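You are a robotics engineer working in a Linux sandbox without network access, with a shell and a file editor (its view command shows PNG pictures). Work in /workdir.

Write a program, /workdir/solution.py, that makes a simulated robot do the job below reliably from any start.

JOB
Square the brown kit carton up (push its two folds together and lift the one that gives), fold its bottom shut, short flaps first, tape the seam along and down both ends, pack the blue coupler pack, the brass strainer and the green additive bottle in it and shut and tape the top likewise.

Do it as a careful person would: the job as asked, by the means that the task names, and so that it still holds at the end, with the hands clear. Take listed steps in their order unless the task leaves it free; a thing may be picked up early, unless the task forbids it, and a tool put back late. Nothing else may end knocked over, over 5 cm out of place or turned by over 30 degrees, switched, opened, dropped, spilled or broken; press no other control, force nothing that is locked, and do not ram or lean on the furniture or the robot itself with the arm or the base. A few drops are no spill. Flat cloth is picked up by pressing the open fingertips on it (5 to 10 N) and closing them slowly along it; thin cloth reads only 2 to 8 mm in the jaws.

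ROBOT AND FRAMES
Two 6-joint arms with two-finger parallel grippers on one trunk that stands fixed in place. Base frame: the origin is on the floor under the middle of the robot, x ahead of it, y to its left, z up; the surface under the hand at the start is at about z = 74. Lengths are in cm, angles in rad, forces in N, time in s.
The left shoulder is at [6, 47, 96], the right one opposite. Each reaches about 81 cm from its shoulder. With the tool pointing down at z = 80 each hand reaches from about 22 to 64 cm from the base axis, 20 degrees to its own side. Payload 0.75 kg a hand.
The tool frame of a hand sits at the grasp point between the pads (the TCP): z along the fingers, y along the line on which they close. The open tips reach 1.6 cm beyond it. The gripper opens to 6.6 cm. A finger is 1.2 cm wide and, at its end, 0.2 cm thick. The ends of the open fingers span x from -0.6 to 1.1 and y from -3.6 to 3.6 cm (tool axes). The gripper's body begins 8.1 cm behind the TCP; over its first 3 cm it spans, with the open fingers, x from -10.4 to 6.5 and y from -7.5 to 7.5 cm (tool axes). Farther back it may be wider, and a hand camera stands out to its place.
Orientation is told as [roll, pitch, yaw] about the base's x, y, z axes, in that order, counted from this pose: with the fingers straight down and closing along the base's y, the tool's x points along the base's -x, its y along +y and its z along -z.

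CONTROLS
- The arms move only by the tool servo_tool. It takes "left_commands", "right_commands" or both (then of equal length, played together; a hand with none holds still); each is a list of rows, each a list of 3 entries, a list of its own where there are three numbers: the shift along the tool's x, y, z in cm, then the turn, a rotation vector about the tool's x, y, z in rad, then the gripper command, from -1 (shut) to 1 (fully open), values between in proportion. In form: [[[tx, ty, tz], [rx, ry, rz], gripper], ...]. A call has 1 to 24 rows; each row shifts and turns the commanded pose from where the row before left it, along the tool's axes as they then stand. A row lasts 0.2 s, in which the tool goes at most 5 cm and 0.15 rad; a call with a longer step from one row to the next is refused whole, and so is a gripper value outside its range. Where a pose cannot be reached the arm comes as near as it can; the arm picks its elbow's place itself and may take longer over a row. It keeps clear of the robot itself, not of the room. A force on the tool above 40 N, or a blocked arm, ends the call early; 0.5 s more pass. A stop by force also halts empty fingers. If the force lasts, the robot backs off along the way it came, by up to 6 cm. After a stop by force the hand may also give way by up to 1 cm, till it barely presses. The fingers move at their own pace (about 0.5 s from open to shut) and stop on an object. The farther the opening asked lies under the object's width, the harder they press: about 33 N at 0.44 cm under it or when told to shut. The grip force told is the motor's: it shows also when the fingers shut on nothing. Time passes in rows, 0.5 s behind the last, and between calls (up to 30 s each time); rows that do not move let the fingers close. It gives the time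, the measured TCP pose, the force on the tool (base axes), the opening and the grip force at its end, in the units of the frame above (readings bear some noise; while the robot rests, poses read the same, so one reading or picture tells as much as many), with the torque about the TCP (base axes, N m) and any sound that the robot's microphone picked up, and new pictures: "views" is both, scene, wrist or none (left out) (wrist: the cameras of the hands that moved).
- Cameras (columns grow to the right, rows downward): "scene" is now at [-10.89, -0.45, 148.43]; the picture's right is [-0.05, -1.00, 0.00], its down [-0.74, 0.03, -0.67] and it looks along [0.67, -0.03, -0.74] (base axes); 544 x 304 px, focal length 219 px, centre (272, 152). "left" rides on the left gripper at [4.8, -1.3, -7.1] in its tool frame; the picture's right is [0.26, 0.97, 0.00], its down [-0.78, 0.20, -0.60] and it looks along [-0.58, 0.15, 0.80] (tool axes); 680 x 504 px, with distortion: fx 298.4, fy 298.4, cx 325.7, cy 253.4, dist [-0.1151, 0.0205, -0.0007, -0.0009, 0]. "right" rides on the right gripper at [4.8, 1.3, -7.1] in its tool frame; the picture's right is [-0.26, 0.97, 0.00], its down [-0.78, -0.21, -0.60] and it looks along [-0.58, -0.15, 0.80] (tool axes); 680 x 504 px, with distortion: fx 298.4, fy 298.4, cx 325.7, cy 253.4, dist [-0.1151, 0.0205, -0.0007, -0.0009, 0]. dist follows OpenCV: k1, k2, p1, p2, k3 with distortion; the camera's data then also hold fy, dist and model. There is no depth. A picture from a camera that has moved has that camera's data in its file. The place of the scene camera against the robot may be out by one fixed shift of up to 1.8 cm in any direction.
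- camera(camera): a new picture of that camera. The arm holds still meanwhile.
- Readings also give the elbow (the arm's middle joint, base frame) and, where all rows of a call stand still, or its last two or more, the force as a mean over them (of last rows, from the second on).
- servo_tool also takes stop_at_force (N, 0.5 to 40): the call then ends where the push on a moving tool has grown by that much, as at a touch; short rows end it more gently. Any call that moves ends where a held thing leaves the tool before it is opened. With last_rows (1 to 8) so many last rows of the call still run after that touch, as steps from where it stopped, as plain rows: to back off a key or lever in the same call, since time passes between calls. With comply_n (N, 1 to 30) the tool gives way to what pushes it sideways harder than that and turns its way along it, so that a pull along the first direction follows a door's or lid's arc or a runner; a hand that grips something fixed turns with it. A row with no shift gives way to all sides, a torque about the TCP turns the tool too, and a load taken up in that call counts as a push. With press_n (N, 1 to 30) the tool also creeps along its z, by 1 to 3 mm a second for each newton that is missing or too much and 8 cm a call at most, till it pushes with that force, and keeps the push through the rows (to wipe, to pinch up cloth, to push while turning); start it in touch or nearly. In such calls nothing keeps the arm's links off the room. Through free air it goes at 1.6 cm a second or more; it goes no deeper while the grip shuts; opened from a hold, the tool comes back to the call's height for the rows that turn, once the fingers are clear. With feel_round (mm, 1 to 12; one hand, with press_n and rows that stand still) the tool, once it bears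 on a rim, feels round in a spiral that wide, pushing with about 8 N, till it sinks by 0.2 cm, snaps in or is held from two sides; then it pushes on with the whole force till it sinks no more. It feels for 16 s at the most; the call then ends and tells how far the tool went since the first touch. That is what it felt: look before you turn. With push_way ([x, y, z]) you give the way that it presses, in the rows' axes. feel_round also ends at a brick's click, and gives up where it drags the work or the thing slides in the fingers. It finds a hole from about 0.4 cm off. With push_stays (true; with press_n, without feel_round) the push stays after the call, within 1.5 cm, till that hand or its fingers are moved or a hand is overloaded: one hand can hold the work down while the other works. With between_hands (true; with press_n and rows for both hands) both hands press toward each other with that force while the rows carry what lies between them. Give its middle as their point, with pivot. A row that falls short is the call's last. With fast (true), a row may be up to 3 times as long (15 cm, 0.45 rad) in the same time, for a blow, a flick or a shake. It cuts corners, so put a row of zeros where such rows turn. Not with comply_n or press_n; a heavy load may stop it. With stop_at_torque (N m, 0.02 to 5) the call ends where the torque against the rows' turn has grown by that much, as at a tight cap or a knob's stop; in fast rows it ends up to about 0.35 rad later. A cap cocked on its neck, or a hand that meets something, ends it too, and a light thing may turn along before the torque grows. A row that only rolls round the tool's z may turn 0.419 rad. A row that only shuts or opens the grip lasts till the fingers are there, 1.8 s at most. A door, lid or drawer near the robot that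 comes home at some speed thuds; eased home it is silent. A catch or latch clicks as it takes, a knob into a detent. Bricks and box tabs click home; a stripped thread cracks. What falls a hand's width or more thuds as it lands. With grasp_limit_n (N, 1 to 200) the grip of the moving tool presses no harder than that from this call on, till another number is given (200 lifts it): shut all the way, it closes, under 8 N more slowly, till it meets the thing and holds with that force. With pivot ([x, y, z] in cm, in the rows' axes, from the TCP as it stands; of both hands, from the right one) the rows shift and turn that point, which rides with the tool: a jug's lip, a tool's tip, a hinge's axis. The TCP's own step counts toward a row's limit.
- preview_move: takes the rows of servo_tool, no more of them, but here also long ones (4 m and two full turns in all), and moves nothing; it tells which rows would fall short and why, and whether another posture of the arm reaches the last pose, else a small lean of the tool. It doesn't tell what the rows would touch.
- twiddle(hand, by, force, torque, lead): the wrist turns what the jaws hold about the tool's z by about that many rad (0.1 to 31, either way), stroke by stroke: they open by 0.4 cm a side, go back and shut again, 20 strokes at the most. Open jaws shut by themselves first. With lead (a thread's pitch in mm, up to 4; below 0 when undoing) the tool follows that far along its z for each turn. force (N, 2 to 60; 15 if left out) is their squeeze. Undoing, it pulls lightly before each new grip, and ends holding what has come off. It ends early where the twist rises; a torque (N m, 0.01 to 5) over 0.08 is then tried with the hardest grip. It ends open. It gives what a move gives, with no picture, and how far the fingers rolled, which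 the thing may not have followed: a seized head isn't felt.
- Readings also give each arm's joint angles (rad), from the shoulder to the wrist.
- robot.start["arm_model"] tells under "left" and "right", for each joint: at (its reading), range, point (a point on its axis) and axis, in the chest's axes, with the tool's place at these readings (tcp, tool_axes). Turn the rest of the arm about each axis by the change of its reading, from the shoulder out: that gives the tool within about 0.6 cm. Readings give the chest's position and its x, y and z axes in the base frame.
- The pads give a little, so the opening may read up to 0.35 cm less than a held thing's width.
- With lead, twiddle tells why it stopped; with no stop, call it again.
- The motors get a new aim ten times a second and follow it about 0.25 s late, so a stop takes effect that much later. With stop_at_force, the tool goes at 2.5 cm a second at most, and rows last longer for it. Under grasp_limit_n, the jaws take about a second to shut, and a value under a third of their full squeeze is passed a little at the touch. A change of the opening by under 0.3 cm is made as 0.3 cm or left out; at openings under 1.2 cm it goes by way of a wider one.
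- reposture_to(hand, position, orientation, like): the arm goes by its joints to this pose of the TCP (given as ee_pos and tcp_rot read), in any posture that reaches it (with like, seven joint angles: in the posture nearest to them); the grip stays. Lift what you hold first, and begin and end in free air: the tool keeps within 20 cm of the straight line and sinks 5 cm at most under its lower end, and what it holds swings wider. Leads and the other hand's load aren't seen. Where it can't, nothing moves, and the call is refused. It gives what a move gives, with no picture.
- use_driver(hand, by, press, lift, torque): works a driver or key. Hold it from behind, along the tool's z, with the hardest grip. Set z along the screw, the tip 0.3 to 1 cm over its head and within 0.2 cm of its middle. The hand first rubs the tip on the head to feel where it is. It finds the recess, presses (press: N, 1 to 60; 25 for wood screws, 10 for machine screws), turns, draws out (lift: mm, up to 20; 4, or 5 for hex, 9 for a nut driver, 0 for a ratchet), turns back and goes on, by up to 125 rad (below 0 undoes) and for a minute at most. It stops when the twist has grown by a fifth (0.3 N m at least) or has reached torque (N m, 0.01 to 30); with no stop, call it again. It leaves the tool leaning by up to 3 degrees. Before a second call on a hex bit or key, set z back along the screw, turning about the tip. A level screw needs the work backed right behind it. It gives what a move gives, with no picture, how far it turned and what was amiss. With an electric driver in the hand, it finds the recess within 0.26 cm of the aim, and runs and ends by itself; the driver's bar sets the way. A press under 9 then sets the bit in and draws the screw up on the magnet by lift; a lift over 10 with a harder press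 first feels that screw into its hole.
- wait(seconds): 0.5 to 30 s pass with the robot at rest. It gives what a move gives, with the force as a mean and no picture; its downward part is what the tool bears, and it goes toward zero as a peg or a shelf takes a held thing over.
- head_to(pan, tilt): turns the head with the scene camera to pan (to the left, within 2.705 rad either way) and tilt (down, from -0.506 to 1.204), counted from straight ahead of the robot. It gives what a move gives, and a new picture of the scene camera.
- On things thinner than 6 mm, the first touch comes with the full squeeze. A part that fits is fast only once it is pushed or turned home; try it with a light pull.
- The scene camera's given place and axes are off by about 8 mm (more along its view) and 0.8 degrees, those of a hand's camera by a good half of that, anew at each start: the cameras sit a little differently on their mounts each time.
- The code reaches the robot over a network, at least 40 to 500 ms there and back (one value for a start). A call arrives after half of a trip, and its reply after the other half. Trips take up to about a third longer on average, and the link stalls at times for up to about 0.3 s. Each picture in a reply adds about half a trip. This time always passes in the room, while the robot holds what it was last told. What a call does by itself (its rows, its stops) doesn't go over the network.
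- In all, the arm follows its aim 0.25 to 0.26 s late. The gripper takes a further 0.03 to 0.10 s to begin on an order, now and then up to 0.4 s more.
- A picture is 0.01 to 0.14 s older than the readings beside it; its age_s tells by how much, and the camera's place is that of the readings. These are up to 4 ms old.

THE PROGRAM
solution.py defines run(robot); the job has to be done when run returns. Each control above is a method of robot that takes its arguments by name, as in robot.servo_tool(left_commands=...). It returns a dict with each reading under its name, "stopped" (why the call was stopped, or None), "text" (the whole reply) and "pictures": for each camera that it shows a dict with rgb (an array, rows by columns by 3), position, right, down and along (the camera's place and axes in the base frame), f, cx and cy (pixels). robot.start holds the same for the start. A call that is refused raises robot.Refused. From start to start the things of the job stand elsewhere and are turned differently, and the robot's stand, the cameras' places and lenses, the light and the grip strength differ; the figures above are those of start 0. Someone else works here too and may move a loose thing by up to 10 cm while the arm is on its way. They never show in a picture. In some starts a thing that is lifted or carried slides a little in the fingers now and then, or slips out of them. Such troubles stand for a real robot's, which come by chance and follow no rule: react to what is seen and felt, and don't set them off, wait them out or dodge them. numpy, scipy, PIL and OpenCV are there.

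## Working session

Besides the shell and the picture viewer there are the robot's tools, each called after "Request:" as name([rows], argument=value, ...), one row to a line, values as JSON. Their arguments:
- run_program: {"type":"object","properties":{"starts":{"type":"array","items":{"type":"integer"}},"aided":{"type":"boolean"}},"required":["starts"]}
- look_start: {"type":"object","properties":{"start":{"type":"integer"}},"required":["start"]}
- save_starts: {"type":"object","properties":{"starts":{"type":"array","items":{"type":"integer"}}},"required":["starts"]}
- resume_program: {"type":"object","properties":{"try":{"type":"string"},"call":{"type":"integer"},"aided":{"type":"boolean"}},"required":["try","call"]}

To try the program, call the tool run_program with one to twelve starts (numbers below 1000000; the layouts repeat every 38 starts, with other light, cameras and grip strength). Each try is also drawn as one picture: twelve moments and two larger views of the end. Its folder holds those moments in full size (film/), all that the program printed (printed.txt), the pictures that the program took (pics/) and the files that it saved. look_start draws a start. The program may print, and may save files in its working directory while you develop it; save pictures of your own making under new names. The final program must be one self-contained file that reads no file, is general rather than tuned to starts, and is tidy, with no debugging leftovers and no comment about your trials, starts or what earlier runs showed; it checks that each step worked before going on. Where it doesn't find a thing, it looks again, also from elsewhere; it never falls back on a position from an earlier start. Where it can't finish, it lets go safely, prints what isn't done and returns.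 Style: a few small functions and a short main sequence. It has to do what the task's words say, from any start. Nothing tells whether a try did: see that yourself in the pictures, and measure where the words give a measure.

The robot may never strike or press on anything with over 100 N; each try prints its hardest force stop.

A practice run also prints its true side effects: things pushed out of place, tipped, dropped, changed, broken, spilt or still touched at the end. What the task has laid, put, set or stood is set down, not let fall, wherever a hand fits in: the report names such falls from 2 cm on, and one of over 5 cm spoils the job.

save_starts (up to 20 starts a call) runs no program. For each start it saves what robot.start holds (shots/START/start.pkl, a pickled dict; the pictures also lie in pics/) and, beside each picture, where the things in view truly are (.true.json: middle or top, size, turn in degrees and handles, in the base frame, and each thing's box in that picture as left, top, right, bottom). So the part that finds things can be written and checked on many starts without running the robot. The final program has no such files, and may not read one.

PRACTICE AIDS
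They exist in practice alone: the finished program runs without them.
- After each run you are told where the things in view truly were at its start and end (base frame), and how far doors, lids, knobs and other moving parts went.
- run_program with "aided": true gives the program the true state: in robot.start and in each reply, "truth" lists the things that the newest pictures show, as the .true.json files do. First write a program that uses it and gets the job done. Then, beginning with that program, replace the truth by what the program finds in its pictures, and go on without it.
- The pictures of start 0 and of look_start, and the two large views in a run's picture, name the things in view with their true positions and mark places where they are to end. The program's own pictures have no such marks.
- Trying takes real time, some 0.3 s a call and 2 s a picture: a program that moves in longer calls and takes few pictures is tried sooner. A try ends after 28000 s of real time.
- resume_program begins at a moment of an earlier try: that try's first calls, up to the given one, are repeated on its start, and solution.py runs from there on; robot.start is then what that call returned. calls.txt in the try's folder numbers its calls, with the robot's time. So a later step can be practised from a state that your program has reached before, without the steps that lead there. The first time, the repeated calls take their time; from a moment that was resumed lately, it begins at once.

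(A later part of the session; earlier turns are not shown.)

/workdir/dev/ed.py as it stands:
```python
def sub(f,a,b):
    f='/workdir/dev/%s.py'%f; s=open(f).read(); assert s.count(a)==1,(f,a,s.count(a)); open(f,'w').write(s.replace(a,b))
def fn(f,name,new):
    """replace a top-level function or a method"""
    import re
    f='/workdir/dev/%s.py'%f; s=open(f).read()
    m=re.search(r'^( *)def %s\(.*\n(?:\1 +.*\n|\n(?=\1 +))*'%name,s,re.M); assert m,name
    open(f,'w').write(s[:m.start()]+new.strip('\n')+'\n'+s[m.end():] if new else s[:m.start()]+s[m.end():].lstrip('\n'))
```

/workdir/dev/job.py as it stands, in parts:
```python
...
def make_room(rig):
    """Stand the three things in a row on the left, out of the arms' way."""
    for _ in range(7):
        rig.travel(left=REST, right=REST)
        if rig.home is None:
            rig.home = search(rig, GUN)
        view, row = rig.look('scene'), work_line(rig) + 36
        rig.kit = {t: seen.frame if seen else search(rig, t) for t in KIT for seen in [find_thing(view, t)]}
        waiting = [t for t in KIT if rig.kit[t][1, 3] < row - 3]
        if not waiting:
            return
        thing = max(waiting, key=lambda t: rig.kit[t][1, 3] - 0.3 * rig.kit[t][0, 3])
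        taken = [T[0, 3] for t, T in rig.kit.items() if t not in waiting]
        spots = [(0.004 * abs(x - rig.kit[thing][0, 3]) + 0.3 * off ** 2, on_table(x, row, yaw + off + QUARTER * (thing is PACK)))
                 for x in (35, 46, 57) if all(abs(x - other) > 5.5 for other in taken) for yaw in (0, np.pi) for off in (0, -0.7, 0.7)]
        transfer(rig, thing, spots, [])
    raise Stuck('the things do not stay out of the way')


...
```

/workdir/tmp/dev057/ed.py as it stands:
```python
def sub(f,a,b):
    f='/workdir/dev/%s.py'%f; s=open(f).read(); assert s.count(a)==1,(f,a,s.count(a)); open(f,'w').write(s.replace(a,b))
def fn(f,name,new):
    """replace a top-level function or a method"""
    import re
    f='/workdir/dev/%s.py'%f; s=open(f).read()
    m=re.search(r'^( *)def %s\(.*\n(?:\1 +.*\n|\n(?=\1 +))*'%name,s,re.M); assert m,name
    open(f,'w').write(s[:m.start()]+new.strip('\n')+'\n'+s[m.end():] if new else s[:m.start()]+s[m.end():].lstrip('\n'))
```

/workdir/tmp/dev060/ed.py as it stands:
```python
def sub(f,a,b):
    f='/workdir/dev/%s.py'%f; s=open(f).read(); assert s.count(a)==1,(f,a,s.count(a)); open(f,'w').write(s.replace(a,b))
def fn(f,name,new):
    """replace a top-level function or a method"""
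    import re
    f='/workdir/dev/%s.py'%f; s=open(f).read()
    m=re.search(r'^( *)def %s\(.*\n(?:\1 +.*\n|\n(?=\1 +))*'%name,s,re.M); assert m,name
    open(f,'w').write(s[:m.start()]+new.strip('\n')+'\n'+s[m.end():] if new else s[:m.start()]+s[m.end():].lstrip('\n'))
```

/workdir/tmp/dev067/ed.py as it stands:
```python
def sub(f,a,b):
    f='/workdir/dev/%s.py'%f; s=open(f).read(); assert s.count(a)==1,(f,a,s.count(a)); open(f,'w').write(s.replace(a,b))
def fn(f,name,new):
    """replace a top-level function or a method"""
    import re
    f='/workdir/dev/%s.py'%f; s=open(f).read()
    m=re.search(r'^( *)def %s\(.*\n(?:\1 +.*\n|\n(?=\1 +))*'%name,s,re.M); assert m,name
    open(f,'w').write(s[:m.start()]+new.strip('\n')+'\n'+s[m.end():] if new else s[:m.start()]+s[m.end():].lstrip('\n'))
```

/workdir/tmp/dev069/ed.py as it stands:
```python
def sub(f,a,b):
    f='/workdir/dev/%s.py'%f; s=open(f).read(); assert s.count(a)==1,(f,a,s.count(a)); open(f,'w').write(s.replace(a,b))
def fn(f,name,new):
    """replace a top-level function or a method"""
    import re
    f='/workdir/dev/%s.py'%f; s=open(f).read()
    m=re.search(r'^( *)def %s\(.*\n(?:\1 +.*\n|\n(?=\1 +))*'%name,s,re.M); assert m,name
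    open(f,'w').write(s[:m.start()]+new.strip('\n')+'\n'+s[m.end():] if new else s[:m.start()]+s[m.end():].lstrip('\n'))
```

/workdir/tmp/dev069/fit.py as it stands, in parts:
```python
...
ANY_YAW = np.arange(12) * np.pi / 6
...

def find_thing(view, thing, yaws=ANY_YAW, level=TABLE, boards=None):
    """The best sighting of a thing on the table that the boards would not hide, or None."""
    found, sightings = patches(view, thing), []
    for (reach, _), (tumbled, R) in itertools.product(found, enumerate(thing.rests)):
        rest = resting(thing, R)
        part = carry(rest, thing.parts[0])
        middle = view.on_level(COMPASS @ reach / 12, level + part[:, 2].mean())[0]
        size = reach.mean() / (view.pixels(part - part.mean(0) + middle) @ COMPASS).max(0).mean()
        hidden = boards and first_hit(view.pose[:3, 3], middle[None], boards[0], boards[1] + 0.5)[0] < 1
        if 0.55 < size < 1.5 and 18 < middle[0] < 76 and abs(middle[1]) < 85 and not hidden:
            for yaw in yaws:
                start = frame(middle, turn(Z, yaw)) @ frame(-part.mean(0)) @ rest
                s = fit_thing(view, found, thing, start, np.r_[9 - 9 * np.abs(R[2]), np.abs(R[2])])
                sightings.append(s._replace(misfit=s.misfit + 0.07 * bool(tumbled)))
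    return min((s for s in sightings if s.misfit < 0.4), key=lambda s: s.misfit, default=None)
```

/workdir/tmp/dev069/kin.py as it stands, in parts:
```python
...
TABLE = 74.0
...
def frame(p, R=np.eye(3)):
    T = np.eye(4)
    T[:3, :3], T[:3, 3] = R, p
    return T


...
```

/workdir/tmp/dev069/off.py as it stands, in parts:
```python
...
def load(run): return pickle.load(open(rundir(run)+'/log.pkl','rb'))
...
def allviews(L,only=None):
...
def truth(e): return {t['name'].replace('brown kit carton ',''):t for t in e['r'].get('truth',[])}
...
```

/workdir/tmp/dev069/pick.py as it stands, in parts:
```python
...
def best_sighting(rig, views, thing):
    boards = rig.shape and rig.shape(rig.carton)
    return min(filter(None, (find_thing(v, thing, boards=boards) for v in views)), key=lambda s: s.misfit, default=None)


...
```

```bash
cd /workdir && cat dev/kin.py dev/mot.py
```

```text
import itertools
from collections import namedtuple
from contextlib import suppress
from dataclasses import dataclass

import numpy as np
from numpy.linalg import inv
from scipy.ndimage import map_coordinates
import cv2
from scipy.spatial.transform import Rotation

TABLE = 74.0
SIDE = {'left': 1.0, 'right': -1.0}
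X, Y, Z = np.eye(3)
QUARTER = np.pi / 2
DOWN = np.diag([-1.0, 1.0, -1.0])
UPPER, BEND, FORE, HAND = 30.585, 0.196, 30.0, 19.97
LOW = np.array([-3.05, -1.81, 0.035, -3.05, -1.83, -3.05])
HIGH = np.array([3.05, 1.22, 3.10, 3.05, 2.19, 3.05])


def turn(axis, angle):
    """Rotation matrix about a unit axis."""
    return cv2.Rodrigues(np.asarray(axis, float) * float(angle))[0]


def rotvec(R):
    return Rotation.from_matrix(R).as_rotvec()


def unit(v):
    return np.asarray(v, float) / np.linalg.norm(v)


def wrap(a, period=2 * np.pi):
    return (a + period / 2) % period - period / 2


def frame(p, R=np.eye(3)):
    T = np.eye(4)
    T[:3, :3], T[:3, 3] = R, p
    return T


def chain(hand, q):
    """The joints' points and axes, and the tool frame, at the joint angles q."""
    s = -SIDE[hand]
    shoulder = np.array([6.0, -47.0 * s, 96.0])
    A = turn(Z, s * q[0])
    B = A @ turn(Y, q[1] + q[2])
    C = B @ turn(Z, s * q[3]) @ turn(Y, q[4])
    elbow = shoulder + A @ turn(Y, q[1] + BEND)[:, 2] * UPPER
    wrist = elbow + B[:, 2] * FORE
    return (np.array([shoulder, shoulder, elbow, wrist, wrist, wrist]),
            np.array([s * Z, A[:, 1], A[:, 1], s * B[:, 2], C[:, 1], s * C[:, 2]]),
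            frame(wrist + C[:, 2] * HAND, C @ turn(Z, s * q[5])))


def forward(hand, q):
    return chain(hand, q)[2]


def torques(hand, q, loads):
    """Joint torques (N m) of forces (base axes) that act at points of the tool frame."""
    points, axes, T = chain(hand, q)
    return sum((np.cross(T[:3] @ np.r_[at, 1] - points, force) * axes).sum(1) for at, force in loads) / 100


def own_weight(hand, q):
    points, axes, _ = chain(hand, q)
    elbow, wrist = (points[2:4] - points[0]) @ np.cross(axes[1], Z)
    links = [0, 0.0916 * elbow + 0.0368 * wrist, 0.0368 * (wrist - elbow), 0, 0, 0]
    return torques(hand, q, [([-1.5, 0, -11], -7.84 * Z)]) + links


def postures(hand, T):
    """The two elbow-up joint vectors that give the tool frame T; none if it is too far."""
    s = -SIDE[hand]
    w = T[:3, 3] - HAND * T[:3, 2] - [6.0, -47.0 * s, 96.0]
    d = np.linalg.norm(w)
    if not 12 < d < UPPER + FORE - 0.1:
        return []
    yaw = np.arctan2(w[1], w[0])
    upper = np.arccos(w[2] / d) - np.arccos((UPPER ** 2 + d * d - FORE ** 2) / (2 * UPPER * d))
    fore = np.arccos(w[2] / d) + np.arccos((FORE ** 2 + d * d - UPPER ** 2) / (2 * FORE * d))
    M = (turn(Z, yaw) @ turn(Y, fore)).T @ T[:3, :3]
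    a, b = np.arctan2(M[1, 2], M[0, 2]), np.arccos(np.clip(M[2, 2], -1, 1))
    c = np.arctan2(M[2, 1], -M[2, 0])
    arm = [s * yaw, upper - BEND, fore - upper + BEND]
    return [np.array(arm + [s * a, b, s * c]),
            np.array(arm + [wrap(s * a + np.pi), -b, wrap(s * c + np.pi)])]


def inverse(hand, T, near):
    options = postures(hand, T)
    return min(options, key=lambda q: np.abs(q - near).sum()) if options else None


def tool(p, along, closing):
    """Tool frame at p with the fingers along one direction, closing nearest to another."""
    z = unit(along)
    y = unit(np.asarray(closing, float) - z * np.dot(closing, z))
    return frame(p, np.column_stack([np.cross(y, z), y, z]))


def blend(A, B, t):
    return frame(A[:3, 3] + t * (B[:3, 3] - A[:3, 3]), A[:3, :3] @ turn(rotvec(A[:3, :3].T @ B[:3, :3]), t))


# ---------------------------------------------------------------- motion

FRICTION = np.array([0.003, 0.017, 0.009, 0.003, 0.0055, 0.004])
SAG = np.array([0, 0.0033, 0.0018, 0.013, 0.011, 0])
GIVE = np.array([0.007, 0.004, 0.004, 0.0113, 0.008, 0.09])
TIP = np.array([0.3, 0, 1.6])
HULL = np.array([[x, s * y, z] for s in (-1, 1) for x, y, z in (
    (0.3, 3.6, 1.6), (2.7, 5.7, -4), (-2.7, 5.7, -4), (1.6, 7.5, -8), (-1.6, 7.5, -8), (6.4, 2.2, -8),
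    (-10.2, 2.2, -9.8), (-11.2, 2.2, -12), (3, 3, -21), (-3, 3, -21))])
REST = np.array([0.1, -0.25, 1.85, 0, 1.3, 0])


class Stuck(Exception):
    """A step of the job can't be done."""


class Rig:
    """The robot, with its calibration and with moves to true poses in the base frame."""

    def __init__(self, robot):
        self.robot, self.reply = robot, robot.start
        self.cal = {'scene': np.zeros(6), 'left': np.zeros(13), 'right': np.zeros(13)}
        self.aim = {h: self.read_pose(h) for h in SIDE}
        self.goal = {h: self.joints(h) for h in SIDE}
        self.lead = {h: np.zeros(6) for h in SIDE}
        self.grip = {h: 1.0 for h in SIDE}
        self.push = {h: np.zeros(3) for h in SIDE}
        self.point = {h: TIP for h in SIDE}
        self.load = {h: [] for h in SIDE}
        self.hull = {h: HULL for h in SIDE}
        self.tall = self.shape = self.carton = self.home = self.held = None
        self.kit = {}
        self.heard = ''

    def anchor(self, *hands):
        """Command the present poses outright, so that the commanded poses are known."""
        for hand in hands:
            self.relax(hand)
            q = self.goal[hand] - SAG * own_weight(hand, self.goal[hand])
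            T = self.aim[hand] = forward(hand, q)
            try:
                self.reply = self.robot.reposture_to(hand=hand, position=T[:3, 3].tolist(), like=np.insert(q, 2, 0).tolist(),
                                                     orientation=Rotation.from_matrix(T[:3, :3] @ DOWN).as_euler('xyz').tolist())
            except self.robot.Refused:
                self.aim[hand] = self.read_pose(hand)

    def read_pose(self, hand):
        return frame(self.reply[hand + '_ee_pos'], Rotation.from_euler('xyz', self.reply[hand + '_tcp_rot']).as_matrix() @ DOWN)

    def joints(self, hand):
        return np.delete(self.reply[hand + '_joint angles'], 2)

    def pose(self, hand):
        return true_pose(hand, self.joints(hand), self.cal[hand])

    def target(self, hand):
        return true_pose(hand, self.goal[hand], self.cal[hand])

    def tip(self, hand):
        return carry(self.pose(hand), TIP)

    def lag(self, hand):
        """How far the fingertips, or the point that works in their place, are from where they were sent."""
        return carry(self.pose(hand) - self.target(hand), self.point[hand])

    def views(self):
        return [View(n, p, self.joints(n) if n in SIDE else None).correct(self.cal) for n, p in self.reply['pictures'].items()]

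    def look(self, name):
        picture = self.robot.camera(camera=name)['pictures'][name]
        return View(name, picture, self.joints(name) if name in SIDE else None).correct(self.cal)

    def solve(self, hand, T, near):
        q = inverse(hand, T, near)
        if q is None:
            raise Stuck('the %s hand cannot reach %s' % (hand, T[:3, 3].round(1)))
        return np.clip(q - joint_error(hand, q, self.cal[hand]), LOW, HIGH)

    def track(self, hand, q, stop):
        """Joint vectors on the way to a stop: straight to a frame, or by the joints to a joint vector."""
        if stop.ndim == 1:
            return np.linspace(q, stop, 13)
        start, path = true_pose(hand, q, self.cal[hand]), [q]
        for t in np.linspace(0, 1, 13)[1:]:
            path.append(self.solve(hand, blend(start, stop, t), path[-1]))

    def plan(self, stops, speed):
        """One joint vector a row for each hand; the hands pass their stops together."""
        paths = {h: [self.goal[h]] for h in stops}
        for k in range(max(map(len, stops.values()))):
            for h, s in stops.items():
                paths[h].extend(self.track(h, paths[h][-1], s[min(k, len(s) - 1)])[1:])
        cost = 1e-6
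        for h, path in paths.items():
            T = np.array([forward(h, q) for q in path])
            D = inv(T[:-1]) @ T[1:]
            cost = np.maximum.reduce([cost + np.zeros(len(D)), np.linalg.norm(D[:, :3, 3], axis=1) / (0.2 * speed),
                                      np.linalg.norm(rotvec(D[:, :3, :3]), axis=1) / min(0.11, 0.012 * speed),
                                      np.abs(np.diff(path, axis=0)).max(1) / 0.15])
        clock = np.r_[0, np.cumsum(cost)]
        ticks = np.linspace(0, clock[-1], int(np.ceil(clock[-1])) + 1)[1:]
        return {h: np.column_stack([np.interp(ticks, clock, j) for j in np.transpose(p)]) for h, p in paths.items()}

    def rows(self, hand, path, pushes):
        """Servo rows along a joint path, led by what friction, weight and the wanted push hold back."""
        rows = []
        for q, self.push[hand] in zip(path, pushes):
            step = q - self.goal[hand]
            most = np.minimum(10 * np.abs(step), 1.3 * FRICTION)
            self.lead[hand] = self.lead[hand] + np.clip(np.sign(step) * FRICTION - self.lead[hand], -most, most)
            strain = GIVE * torques(hand, q, [(self.point[hand], self.push[hand])] + self.load[hand]) - SAG * own_weight(hand, q)
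            D = inv(self.aim[hand]) @ forward(hand, np.clip(q + self.lead[hand] + strain, LOW, HIGH))
            shift, spin = D[:3, 3], rotvec(D[:3, :3])
            shift, spin = shift / max(1, np.linalg.norm(shift) / 4.95), spin / max(1, np.linalg.norm(spin) / 0.149)
            self.goal[hand], self.aim[hand] = q, self.aim[hand] @ nudge(np.r_[shift, spin])
            rows.append([shift.tolist(), spin.tolist(), float(self.grip[hand])])
        return rows

    def attempt(self, left=None, right=None, speed=18.0, views='none', rest=0, push=None, **options):
        """Move one or both hands through their stops. False if the robot stopped on the way."""
        stops = {h: s if isinstance(s, list) else [s] for h, s in (('left', left), ('right', right)) if s is not None}
        paths = {h: np.vstack([p] + [p[-1]] * rest) for h, p in self.plan(stops, speed).items()}
        count = len(next(iter(paths.values())))
        share = np.minimum(np.arange(1, count + 1) / (count - rest), 1)[:, None]
        pushes = {h: self.push[h] * (1 - share) + (push or self.push).get(h, self.push[h]) * share for h in stops}
        self.heard = ''
        for k in range(0, count, 24):
            commands = {h + '_commands': self.rows(h, p[k:k + 24], pushes[h][k:k + 24]) for h, p in paths.items()}
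            self.reply = self.robot.servo_tool(views=views if k + 24 >= count else 'none', **commands, **options)
            self.heard += self.reply.get('heard', '')
            if self.reply['stopped'] or any('out of reach' in key for key in self.reply):
                self.anchor(*SIDE)
                return False
        return True

    def move(self, tries=1, **motion):
        if not any(self.attempt(**motion) for _ in range(tries)):
            raise Stuck('an arm was stopped on its way')

    def floor(self, points):
        """The height under which a travelling hand might meet something."""
        x = points[:, 0]
        height = np.maximum(np.where(x < 22, 13.0, 9.5), np.minimum(1.6 * (x - 58), 30) * (np.abs(points[:, 1] + 20) < 38))
        if self.tall is not None:
            U, extent = self.tall
            height = np.maximum(height, (extent[2] + 1.5) * (np.abs(carry(inv(U), points))[:, :2] < extent[:2] + 5).all(1))
        return TABLE + height

    def clear_path(self, hand, end):
        """Joint vectors to the end: over everything on the table, and off the other arm's side."""
        def hull(q):
            return carry(true_pose(hand, q, self.cal[hand]), self.hull[hand])
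        path = np.linspace(self.goal[hand], end, 13)
        inmost = min(4, *((SIDE[hand] * hull(q)[:, 1]).min() - 1 for q in path[[0, -1]]))
        lift = np.zeros(len(path))
        for k, q in enumerate(path):
            while (SIDE[hand] * hull(q)[:, 1]).min() < inmost:
                q[0] -= 0.02
            while lift[k] < 1 and (lambda p: (p[:, 2] < self.floor(p)).any())(hull(q - lift[k] * np.eye(6)[1])):
                lift[k] += 0.02
        path[:, 1] -= np.minimum(np.maximum.accumulate(lift), np.maximum.accumulate(lift[::-1])[::-1])
        return [*path, end]

    def travel(self, speed=22.0, views='none', **ways):
        """Take hands through free air to joint vectors, or to the first frames of the ways that they are to follow."""
        ends = {h: self.posture(h, w) if isinstance(w, list) else w for h, w in ways.items()}
        self.move(speed=speed, views=views, rest=int(views != 'none'), **{h: self.clear_path(h, q) for h, q in ends.items()})
        for h, q in ends.items():
            if np.abs(self.joints(h) - q).max() > 1.5:
                raise Stuck('the %s wrist took another posture' % h)

    def posture(self, hand, way):
        """The joint vector at the first frame from which the whole way is followed best."""
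        def cost(q):
            path = [q]
            for T in way[1:]:
                path.extend(self.track(hand, path[-1], T))
            pinched = np.maximum(0.12 - np.minimum(path - LOW, HIGH - path), 0).max(0).sum()
            return 200 * pinched + np.abs(q - self.goal[hand]).sum() + np.abs(q[3:]).sum() / 2
        options = [self.solve(hand, way[0], q) for q in postures(hand, way[0]) or [self.goal[hand]]]
        return min(options, key=cost)

    def trim(self, *hands, within=0.15):
        """Work off what friction and load have left of the last move."""
        for _ in range(3):
            off = [h for h in hands if within < np.linalg.norm((self.pose(h) - self.target(h))[:3, 3]) < 1.5]
            if not off:
                break
            for h in off:
                error = self.goal[h] - self.joints(h)
                pull = np.where(error * self.lead[h] < 0, np.sign(error) * FRICTION * 0.8, self.lead[h] + error)
                self.lead[h] = np.where(np.abs(error) > 0.0015, pull, self.lead[h])
            self.move(rest=1, **{h: self.goal[h] for h in off})

    def relax(self, *hands):
        """Stop pressing: aim at where the hands are."""
        for h in hands:
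            self.goal[h], self.lead[h], self.push[h] = self.joints(h), np.zeros(6), np.zeros(3)

    def jaws(self, force=200, **openings):
        """Set the openings in cm and wait for the fingers."""
        self.grip.update({h: w / 3.3 - 1 for h, w in openings.items()})
        return self.attempt(rest=3, grasp_limit_n=force, **{h: self.goal[h] for h in openings})

    def width(self, hand):
        return self.reply[hand + '_grip_width']


def tips(p, along, camera):
    """Tool frame with the fingertips at p, pointing along one direction, the camera toward another."""
    return tool(p, along, np.cross(along, camera)) @ frame(-TIP)


def eased(hand, T, reach=58.5, point=TIP):
    """The tool frame leant about its fingertips, or another point, toward the shoulder till the arm reaches it."""
    shoulder, pivot = np.array([6.0, 47.0 * SIDE[hand], 96.0]), carry(T, point)
    for _ in range(120):
        wrist = carry(T, -HAND * Z)
        if np.linalg.norm(wrist - shoulder) < reach:
            break
        T = frame(pivot, turn(unit(np.cross(pivot - wrist, pivot - shoulder)), 0.01)) @ frame(-pivot) @ T
    return T


def gaze(hand, eye, target, roll):
    """Tool frame that puts the hand's camera at eye, with the target seen just clear of the fingers."""
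    camera = np.array([4.8, -1.3 * SIDE[hand], -7.1])
    line = tool(camera, [-0.2, 0.05 * SIDE[hand], 1], Y)
    return tool(eye, np.subtract(target, eye), Y) @ frame(0, turn(Z, roll)) @ inv(line)
```

```bash
cd /workdir && cat tmp/p1.py; python3 tmp/p1.py 70.54 390 485 bottle 2>&1 | tail -40
```

```text
exec(open('/workdir/dev/off.py').read())
L=load(sys.argv[1])
for e in L[1:]:
    if int(sys.argv[2])<=e['n']<=int(sys.argv[3]) and e['name']=='servo_tool':
        t=truth(e).get(sys.argv[4],{}); print(e['n'],t.get('centre'),t.get('yaw'),t.get('tilt'),'q',qq(e['r'],'left'),'err',qq(e['r'],'left')-e['rig']['goal']['left'],len(e['kw'].get('left_commands',[])))
434 None None None q [ 0.3   0.74  1.21 -0.19  1.25 -1.2 ] err [-0.  0.  0. -0. -0.  0.] 2
435 None None None q [ 0.3   0.74  1.21 -0.19  1.25 -1.19] err [-0.    0.    0.   -0.   -0.    0.01] 2
436 None None None q [ 0.29  0.79  1.23 -0.2   1.18 -1.19] err [ 0.   -0.   -0.   -0.    0.01  0.01] 6
437 None None None q [ 0.29  0.8   1.24 -0.2   1.17 -1.19] err [ 0.    0.    0.   -0.   -0.    0.01] 4
438 None None None q [ 0.29  0.8   1.24 -0.2   1.16 -1.19] err [-0.    0.    0.01 -0.   -0.01  0.  ] 4
441 None None None q [ 0.29  0.8   1.24 -0.19  1.16 -1.19] err [ 0.  0.  0.  0.  0. -0.] 4
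442 None None None q [ 0.31  0.71  1.16 -0.19  1.33 -1.2 ] err [ 0.    0.01 -0.01 -0.    0.   -0.  ] 5
443 None None None q [ 0.31  0.71  1.16 -0.19  1.33 -1.2 ] err [ 0.    0.   -0.01 -0.    0.01 -0.  ] 0
444 None None None q [ 0.31  0.71  1.16 -0.19  1.33 -1.2 ] err [ 0.    0.   -0.01 -0.    0.01 -0.  ] 0
445 None None None q [ 0.1  -0.26  1.85  0.    1.3   0.  ] err [ 0.   -0.01  0.    0.   -0.    0.  ] 14
447 None None None q [ 0.1  -0.26  1.85  0.    1.3   0.  ] err [ 0.   -0.01  0.    0.   -0.    0.  ] 1
450 None None None q [ 0.87  0.46  1.04 -0.18  1.44 -1.81] err [ 0.   -0.01  0.    0.    0.    0.  ] 24
451 None None None q [ 1.1   0.67  0.81 -0.24  1.48 -2.34] err [ 0.   -0.01  0.01 -0.01 -0.    0.  ] 8
452 None None None q [ 0.27  0.48  1.57 -0.05  0.86 -1.36] err [ 0.   -0.01  0.    0.   -0.   -0.  ] 18
453 None None None q [ 0.31  0.65  1.18 -0.19  1.36 -1.23] err [-0.   -0.01  0.01 -0.   -0.01  0.  ] 5
454 None None None q [ 0.3   0.72  1.25 -0.2   1.22 -1.29] err [ 0.01 -0.01  0.01 -0.   -0.    0.  ] 4
455 None None None q [ 0.3   0.73  1.24 -0.2   1.22 -1.29] err [-0.    0.01 -0.01 -0.   -0.   -0.  ] 2
456 None None None q [ 0.3   0.72  1.25 -0.2   1.21 -1.29] err [ 0.   -0.    0.01 -0.   -0.01 -0.  ] 2
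457 None None None q [ 0.3   0.72  1.24 -0.2   1.22 -1.29] err [ 0.   -0.    0.   -0.    0.01  0.  ] 2
458 None None None q [ 0.29  0.78  1.26 -0.2   1.14 -1.28] err [-0. -0. -0.  0.  0.  0.] 6
459 None None None q [ 0.29  0.78  1.27 -0.2   1.13 -1.29] err [-0.    0.    0.01 -0.   -0.    0.  ] 4
460 None None None q [ 0.29  0.78  1.27 -0.21  1.13 -1.28] err [-0.    0.    0.01 -0.01 -0.    0.  ] 4
463 None None None q [ 0.29  0.78  1.27 -0.21  1.13 -1.28] err [0. 0. 0. 0. 0. 0.] 4
464 None None None q [ 0.31  0.68  1.21 -0.2   1.3  -1.3 ] err [ 0.    0.   -0.01 -0.    0.   -0.  ] 5
465 None None None q [ 0.31  0.68  1.2  -0.19  1.3  -1.3 ] err [ 0.    0.   -0.01  0.    0.   -0.  ] 0
466 None None None q [ 0.31  0.68  1.2  -0.19  1.3  -1.3 ] err [ 0.    0.   -0.01  0.    0.   -0.  ] 0
467 None None None q [ 0.1  -0.24  1.84 -0.    1.3   0.  ] err [ 0.    0.01 -0.01 -0.    0.    0.  ] 15
469 None None None q [ 0.1  -0.25  1.85  0.    1.3   0.01] err [ 0.    0.   -0.    0.    0.    0.01] 1
472 None None None q [ 0.87  0.46  1.04 -0.17  1.44 -1.81] err [-0.   -0.01  0.01  0.   -0.   -0.  ] 24
473 None None None q [ 1.09  0.68  0.79 -0.23  1.49 -2.35] err [-0.    0.   -0.01 -0.    0.01 -0.  ] 8
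474 None None None q [ 0.26  0.48  1.57 -0.05  0.86 -1.35] err [-0.   -0.01 -0.    0.   -0.   -0.01] 18
475 None None None q [ 0.31  0.65  1.18 -0.19  1.36 -1.22] err [-0.   -0.01  0.01 -0.   -0.01 -0.  ] 5
476 None None None q [ 0.3   0.71  1.26 -0.2   1.21 -1.29] err [ 0.   -0.01  0.01 -0.   -0.01  0.  ] 5
477 None None None q [ 0.3   0.73  1.25 -0.19  1.22 -1.29] err [-0.    0.    0.01  0.01 -0.    0.  ] 2
478 None None None q [ 0.3   0.73  1.24 -0.19  1.22 -1.29] err [-0.  0. -0.  0.  0.  0.] 2
479 None None None q [ 0.29  0.77  1.27 -0.2   1.13 -1.28] err [-0.   -0.01  0.01 -0.   -0.    0.  ] 6
480 None None None q [ 0.28  0.78  1.28 -0.21  1.13 -1.28] err [-0.   -0.    0.01 -0.01 -0.    0.01] 4
481 None None None q [ 0.28  0.78  1.28 -0.2   1.13 -1.28] err [-0.   -0.    0.01 -0.   -0.01  0.01] 4
484 None None None q [ 0.28  0.78  1.28 -0.21  1.14 -1.28] err [ 0.  0.  0. -0.  0.  0.] 4
485 None None None q [ 0.31  0.68  1.21 -0.19  1.3  -1.3 ] err [ 0.  0. -0. -0.  0. -0.] 5
```

```bash
cd /workdir && cat > tmp/b1.py <<'E'
exec(open('/workdir/dev/off.py').read())
import dataclasses
L=load(sys.argv[1]); a,b=int(sys.argv[2]),int(sys.argv[3]); thing=globals()[sys.argv[4]]
for v in allviews(L,range(a,b+1)):
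    if v.name=='right': continue
    t=v.truth.get(thing.name,{})
    out=[]
    for R in thing.rests:
        s=find_thing(v,dataclasses.replace(thing,rests=[R]))
        out.append('%.2f %s'%(s.misfit,s.frame[:3,3].round(1)) if s else '-')
    print(v.n,v.name,t.get('centre'),t.get('tilt'),' | '.join(out))
E
python3 tmp/b1.py 70.54 20 130 BOTTLE; python3 tmp/b1.py 70.54 390 480 BOTTLE
```

```text
25 scene [57.0, 24.4, 77.9] 0 0.15 [58.1 23.6 77.9] | 0.33 [58.5 23.8 75.6] | 0.17 [57.8 23.8 76.5]
27 left [57.0, 24.4, 77.9] 0 0.03 [57.5 23.8 77.9] | 0.38 [57.1 23.3 75.6] | 0.13 [56.8 23.7 76.5]
28 left [57.0, 24.4, 77.9] 0 0.04 [57.5 23.8 77.9] | - | 0.15 [56.7 23.6 76.5]
44 scene [56.4, 33.0, 75.6] 90 - | 0.16 [58.  30.9 75.6] | 0.23 [57.2 30.4 76.5]
45 left [56.4, 33.0, 75.6] 90 0.20 [57.2 32.6 77.9] | 0.16 [57.2 32.8 75.6] | 0.20 [57.2 33.2 76.5]
46 left [56.4, 33.0, 75.6] 90 0.21 [56.9 32.8 77.9] | 0.12 [57.1 32.9 75.6] | 0.23 [57.  33.3 76.5]
47 left [56.4, 33.0, 75.6] 90 0.26 [56.3 34.  77.9] | 0.15 [56.9 33.2 75.6] | 0.34 [56.6 34.  76.5]
62 scene [56.4, 36.6, 75.6] 90 - | 0.16 [57.8 34.6 75.6] | 0.35 [57.1 34.1 76.5]
63 left [56.4, 36.6, 75.6] 90 - | 0.35 [56.5 32.5 75.6] | -
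64 left [56.4, 36.6, 75.6] 90 - | - | -
79 scene [56.4, 36.6, 75.6] 90 - | 0.17 [57.8 34.6 75.6] | 0.35 [57.  34.  76.5]
82 scene [56.4, 36.6, 75.6] 90 - | 0.17 [57.8 34.6 75.6] | 0.35 [57.  34.  76.5]
83 scene [56.4, 36.6, 75.6] 90 - | 0.17 [57.8 34.6 75.6] | 0.35 [57.  34.  76.5]
91 scene [56.4, 36.6, 75.6] 90 - | 0.18 [57.8 34.6 75.6] | 0.36 [57.1 34.  76.5]
92 scene [56.4, 36.6, 75.6] 90 - | 0.18 [57.8 34.6 75.6] | 0.35 [57.  34.  76.5]
94 scene [56.4, 36.6, 75.6] 90 - | - | -
118 scene [56.4, 36.6, 75.6] 90 0.27 [57.5 36.  77.9] | 0.27 [57.8 35.7 75.6] | 0.30 [56.1 34.6 76.5]
121 scene [56.4, 36.6, 75.6] 90 - | - | -
393 scene [56.4, 36.6, 75.6] 90 - | 0.18 [57.8 34.6 75.6] | 0.35 [57.  34.  76.5]
394 scene [56.4, 36.6, 75.6] 90 - | 0.17 [57.8 34.6 75.6] | 0.35 [57.1 34.  76.5]
396 left [56.4, 36.6, 75.6] 90 - | - | -
397 left [56.4, 36.6, 75.6] 90 - | 0.14 [57.2 35.8 75.6] | 0.30 [55.5 36.5 76.5]
398 left [56.4, 36.6, 75.6] 90 - | 0.22 [57.  35.9 75.6] | -
409 scene [56.4, 36.6, 75.6] 90 - | 0.18 [57.8 34.6 75.6] | 0.35 [57.1 34.1 76.5]
410 scene [56.4, 36.6, 75.6] 90 - | 0.18 [57.8 34.6 75.6] | 0.34 [57.1 34.  76.5]
412 left [56.4, 36.6, 75.6] 90 - | - | -
413 left [56.4, 36.6, 75.6] 90 - | 0.25 [57.4 36.3 75.6] | -
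414 left [56.4, 36.6, 75.6] 90 - | - | -
427 scene [56.4, 36.6, 75.6] 90 - | 0.17 [57.8 34.6 75.6] | 0.35 [57.  34.  76.5]
428 scene [56.4, 36.6, 75.6] 90 - | 0.17 [57.8 34.6 75.6] | 0.35 [57.  34.  76.5]
430 left [56.4, 36.6, 75.6] 90 - | - | -
431 left [56.4, 36.6, 75.6] 90 0.15 [56.6 36.2 77.9] | 0.14 [57.2 36.4 75.6] | 0.20 [56.8 36.8 76.5]
432 left [56.4, 36.6, 75.6] 90 0.18 [56.9 35.9 77.9] | 0.15 [57.2 36.3 75.6] | 0.18 [57.  36.6 76.5]
433 left [56.4, 36.6, 75.6] 90 0.17 [56.7 36.3 77.9] | 0.14 [57.1 36.4 75.6] | 0.20 [56.9 36.8 76.5]
446 scene [56.4, 36.6, 75.6] 90 - | 0.17 [57.8 34.6 75.6] | 0.36 [57.  34.  76.5]
448 scene [56.4, 36.6, 75.6] 90 - | 0.17 [57.8 34.6 75.6] | 0.35 [57.1 34.1 76.5]
449 scene [56.4, 36.6, 75.6] 90 - | 0.17 [57.8 34.6 75.6] | 0.35 [57.1 34.  76.5]
451 left [56.4, 36.6, 75.6] 90 - | - | -
452 left [56.4, 36.6, 75.6] 90 0.16 [56.6 36.3 77.9] | 0.13 [57.2 36.4 75.6] | 0.20 [56.8 36.8 76.5]
453 left [56.4, 36.6, 75.6] 90 0.18 [56.8 35.9 77.9] | 0.15 [57.1 36.3 75.6] | 0.18 [57.  36.6 76.5]
454 left [56.4, 36.6, 75.6] 90 0.17 [56.8 36.3 77.9] | 0.14 [57.1 36.4 75.6] | 0.20 [56.9 36.8 76.5]
468 scene [56.4, 36.6, 75.6] 90 - | 0.17 [57.8 34.6 75.6] | 0.35 [57.1 34.1 76.5]
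470 scene [56.4, 36.6, 75.6] 90 - | 0.18 [57.8 34.6 75.6] | 0.35 [57.  34.  76.5]
471 scene [56.4, 36.6, 75.6] 90 - | 0.16 [57.8 34.6 75.6] | 0.35 [57.  34.  76.5]
473 left [56.4, 36.6, 75.6] 90 - | - | -
474 left [56.4, 36.6, 75.6] 90 0.16 [56.6 36.3 77.9] | 0.13 [57.2 36.4 75.6] | 0.20 [56.8 36.8 76.5]
475 left [56.4, 36.6, 75.6] 90 0.17 [56.9 36.  77.9] | 0.15 [57.2 36.3 75.6] | 0.18 [57.  36.6 76.5]
476 left [56.4, 36.6, 75.6] 90 0.17 [56.8 36.3 77.9] | 0.14 [57.1 36.4 75.6] | 0.21 [56.9 36.8 76.5]
```

```bash
cd /workdir && cat > tmp/e.py <<'E'
exec(open('/workdir/dev/ed.py').read())
sub('fit','''def find_thing(view, thing, yaws=ANY_YAW, level=TABLE, boards=None):
    """The best sighting of a thing on the table that the boards would not hide, or None."""''','''def find_thing(view, thing, yaws=ANY_YAW, level=TABLE, boards=None, up=Z):
    """The best sighting of a thing on the table that the boards would not hide, or None.
    In doubt the given axis of the thing points up."""''')
sub('fit','for (reach, _), (tumbled, R) in itertools.product(found, enumerate(thing.rests)):','for (reach, _), R in itertools.product(found, thing.rests):')
sub('fit','s.misfit + 0.07 * bool(tumbled)','s.misfit + 0.05 * (R[2] @ up < 0.8)')
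sub('pick','''    boards = rig.shape and rig.shape(rig.carton)
    return min(filter(None, (find_thing(v, thing, boards=boards) for v in views)), key=lambda s: s.misfit, default=None)''','''    boards, up = rig.shape and rig.shape(rig.carton), rig.kit.get(thing, np.eye(4))[2, :3]
    sightings = (find_thing(view, thing, boards=boards, up=up) for view in views)
    return min(filter(None, sightings), key=lambda s: s.misfit, default=None)''')
sub('job','for seen in [find_thing(view, t)]}','for seen in [best_sighting(rig, [view], t)]}')
E
python3 tmp/e.py && grep -n "up=" dev/*.py | head; ./mk -r 70.39 286 main | tail -5; ./mk main
```

```text
dev/e12.py:4:    def fl(h,a,up=0):
dev/e14.py:17:    def fl(h,a,up=0):
dev/e15.py:5:    def fl(h,a,up=0):
dev/e16.py:6:    def fl(h,a,up=0):
dev/e23.py:8:    def fl(h,a,r=5.,up=0):
dev/e23.py:12:    rig.move(**{h:rig.posture(h,[frame(4*SIDE[h]*U[:3,1])@fl(h,45,up=10),fl(h,90)]) for h in SIDE})
dev/fit.py:89:def find_thing(view, thing, yaws=ANY_YAW, level=TABLE, boards=None, up=Z):
dev/pick.py:24:    sightings = (find_thing(view, thing, boards=boards, up=up) for view in views)
resume runs/070_start39 286
[8@287] [end@369]
[ 0.  0. -0.] [0.] [0.]
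dry done
```

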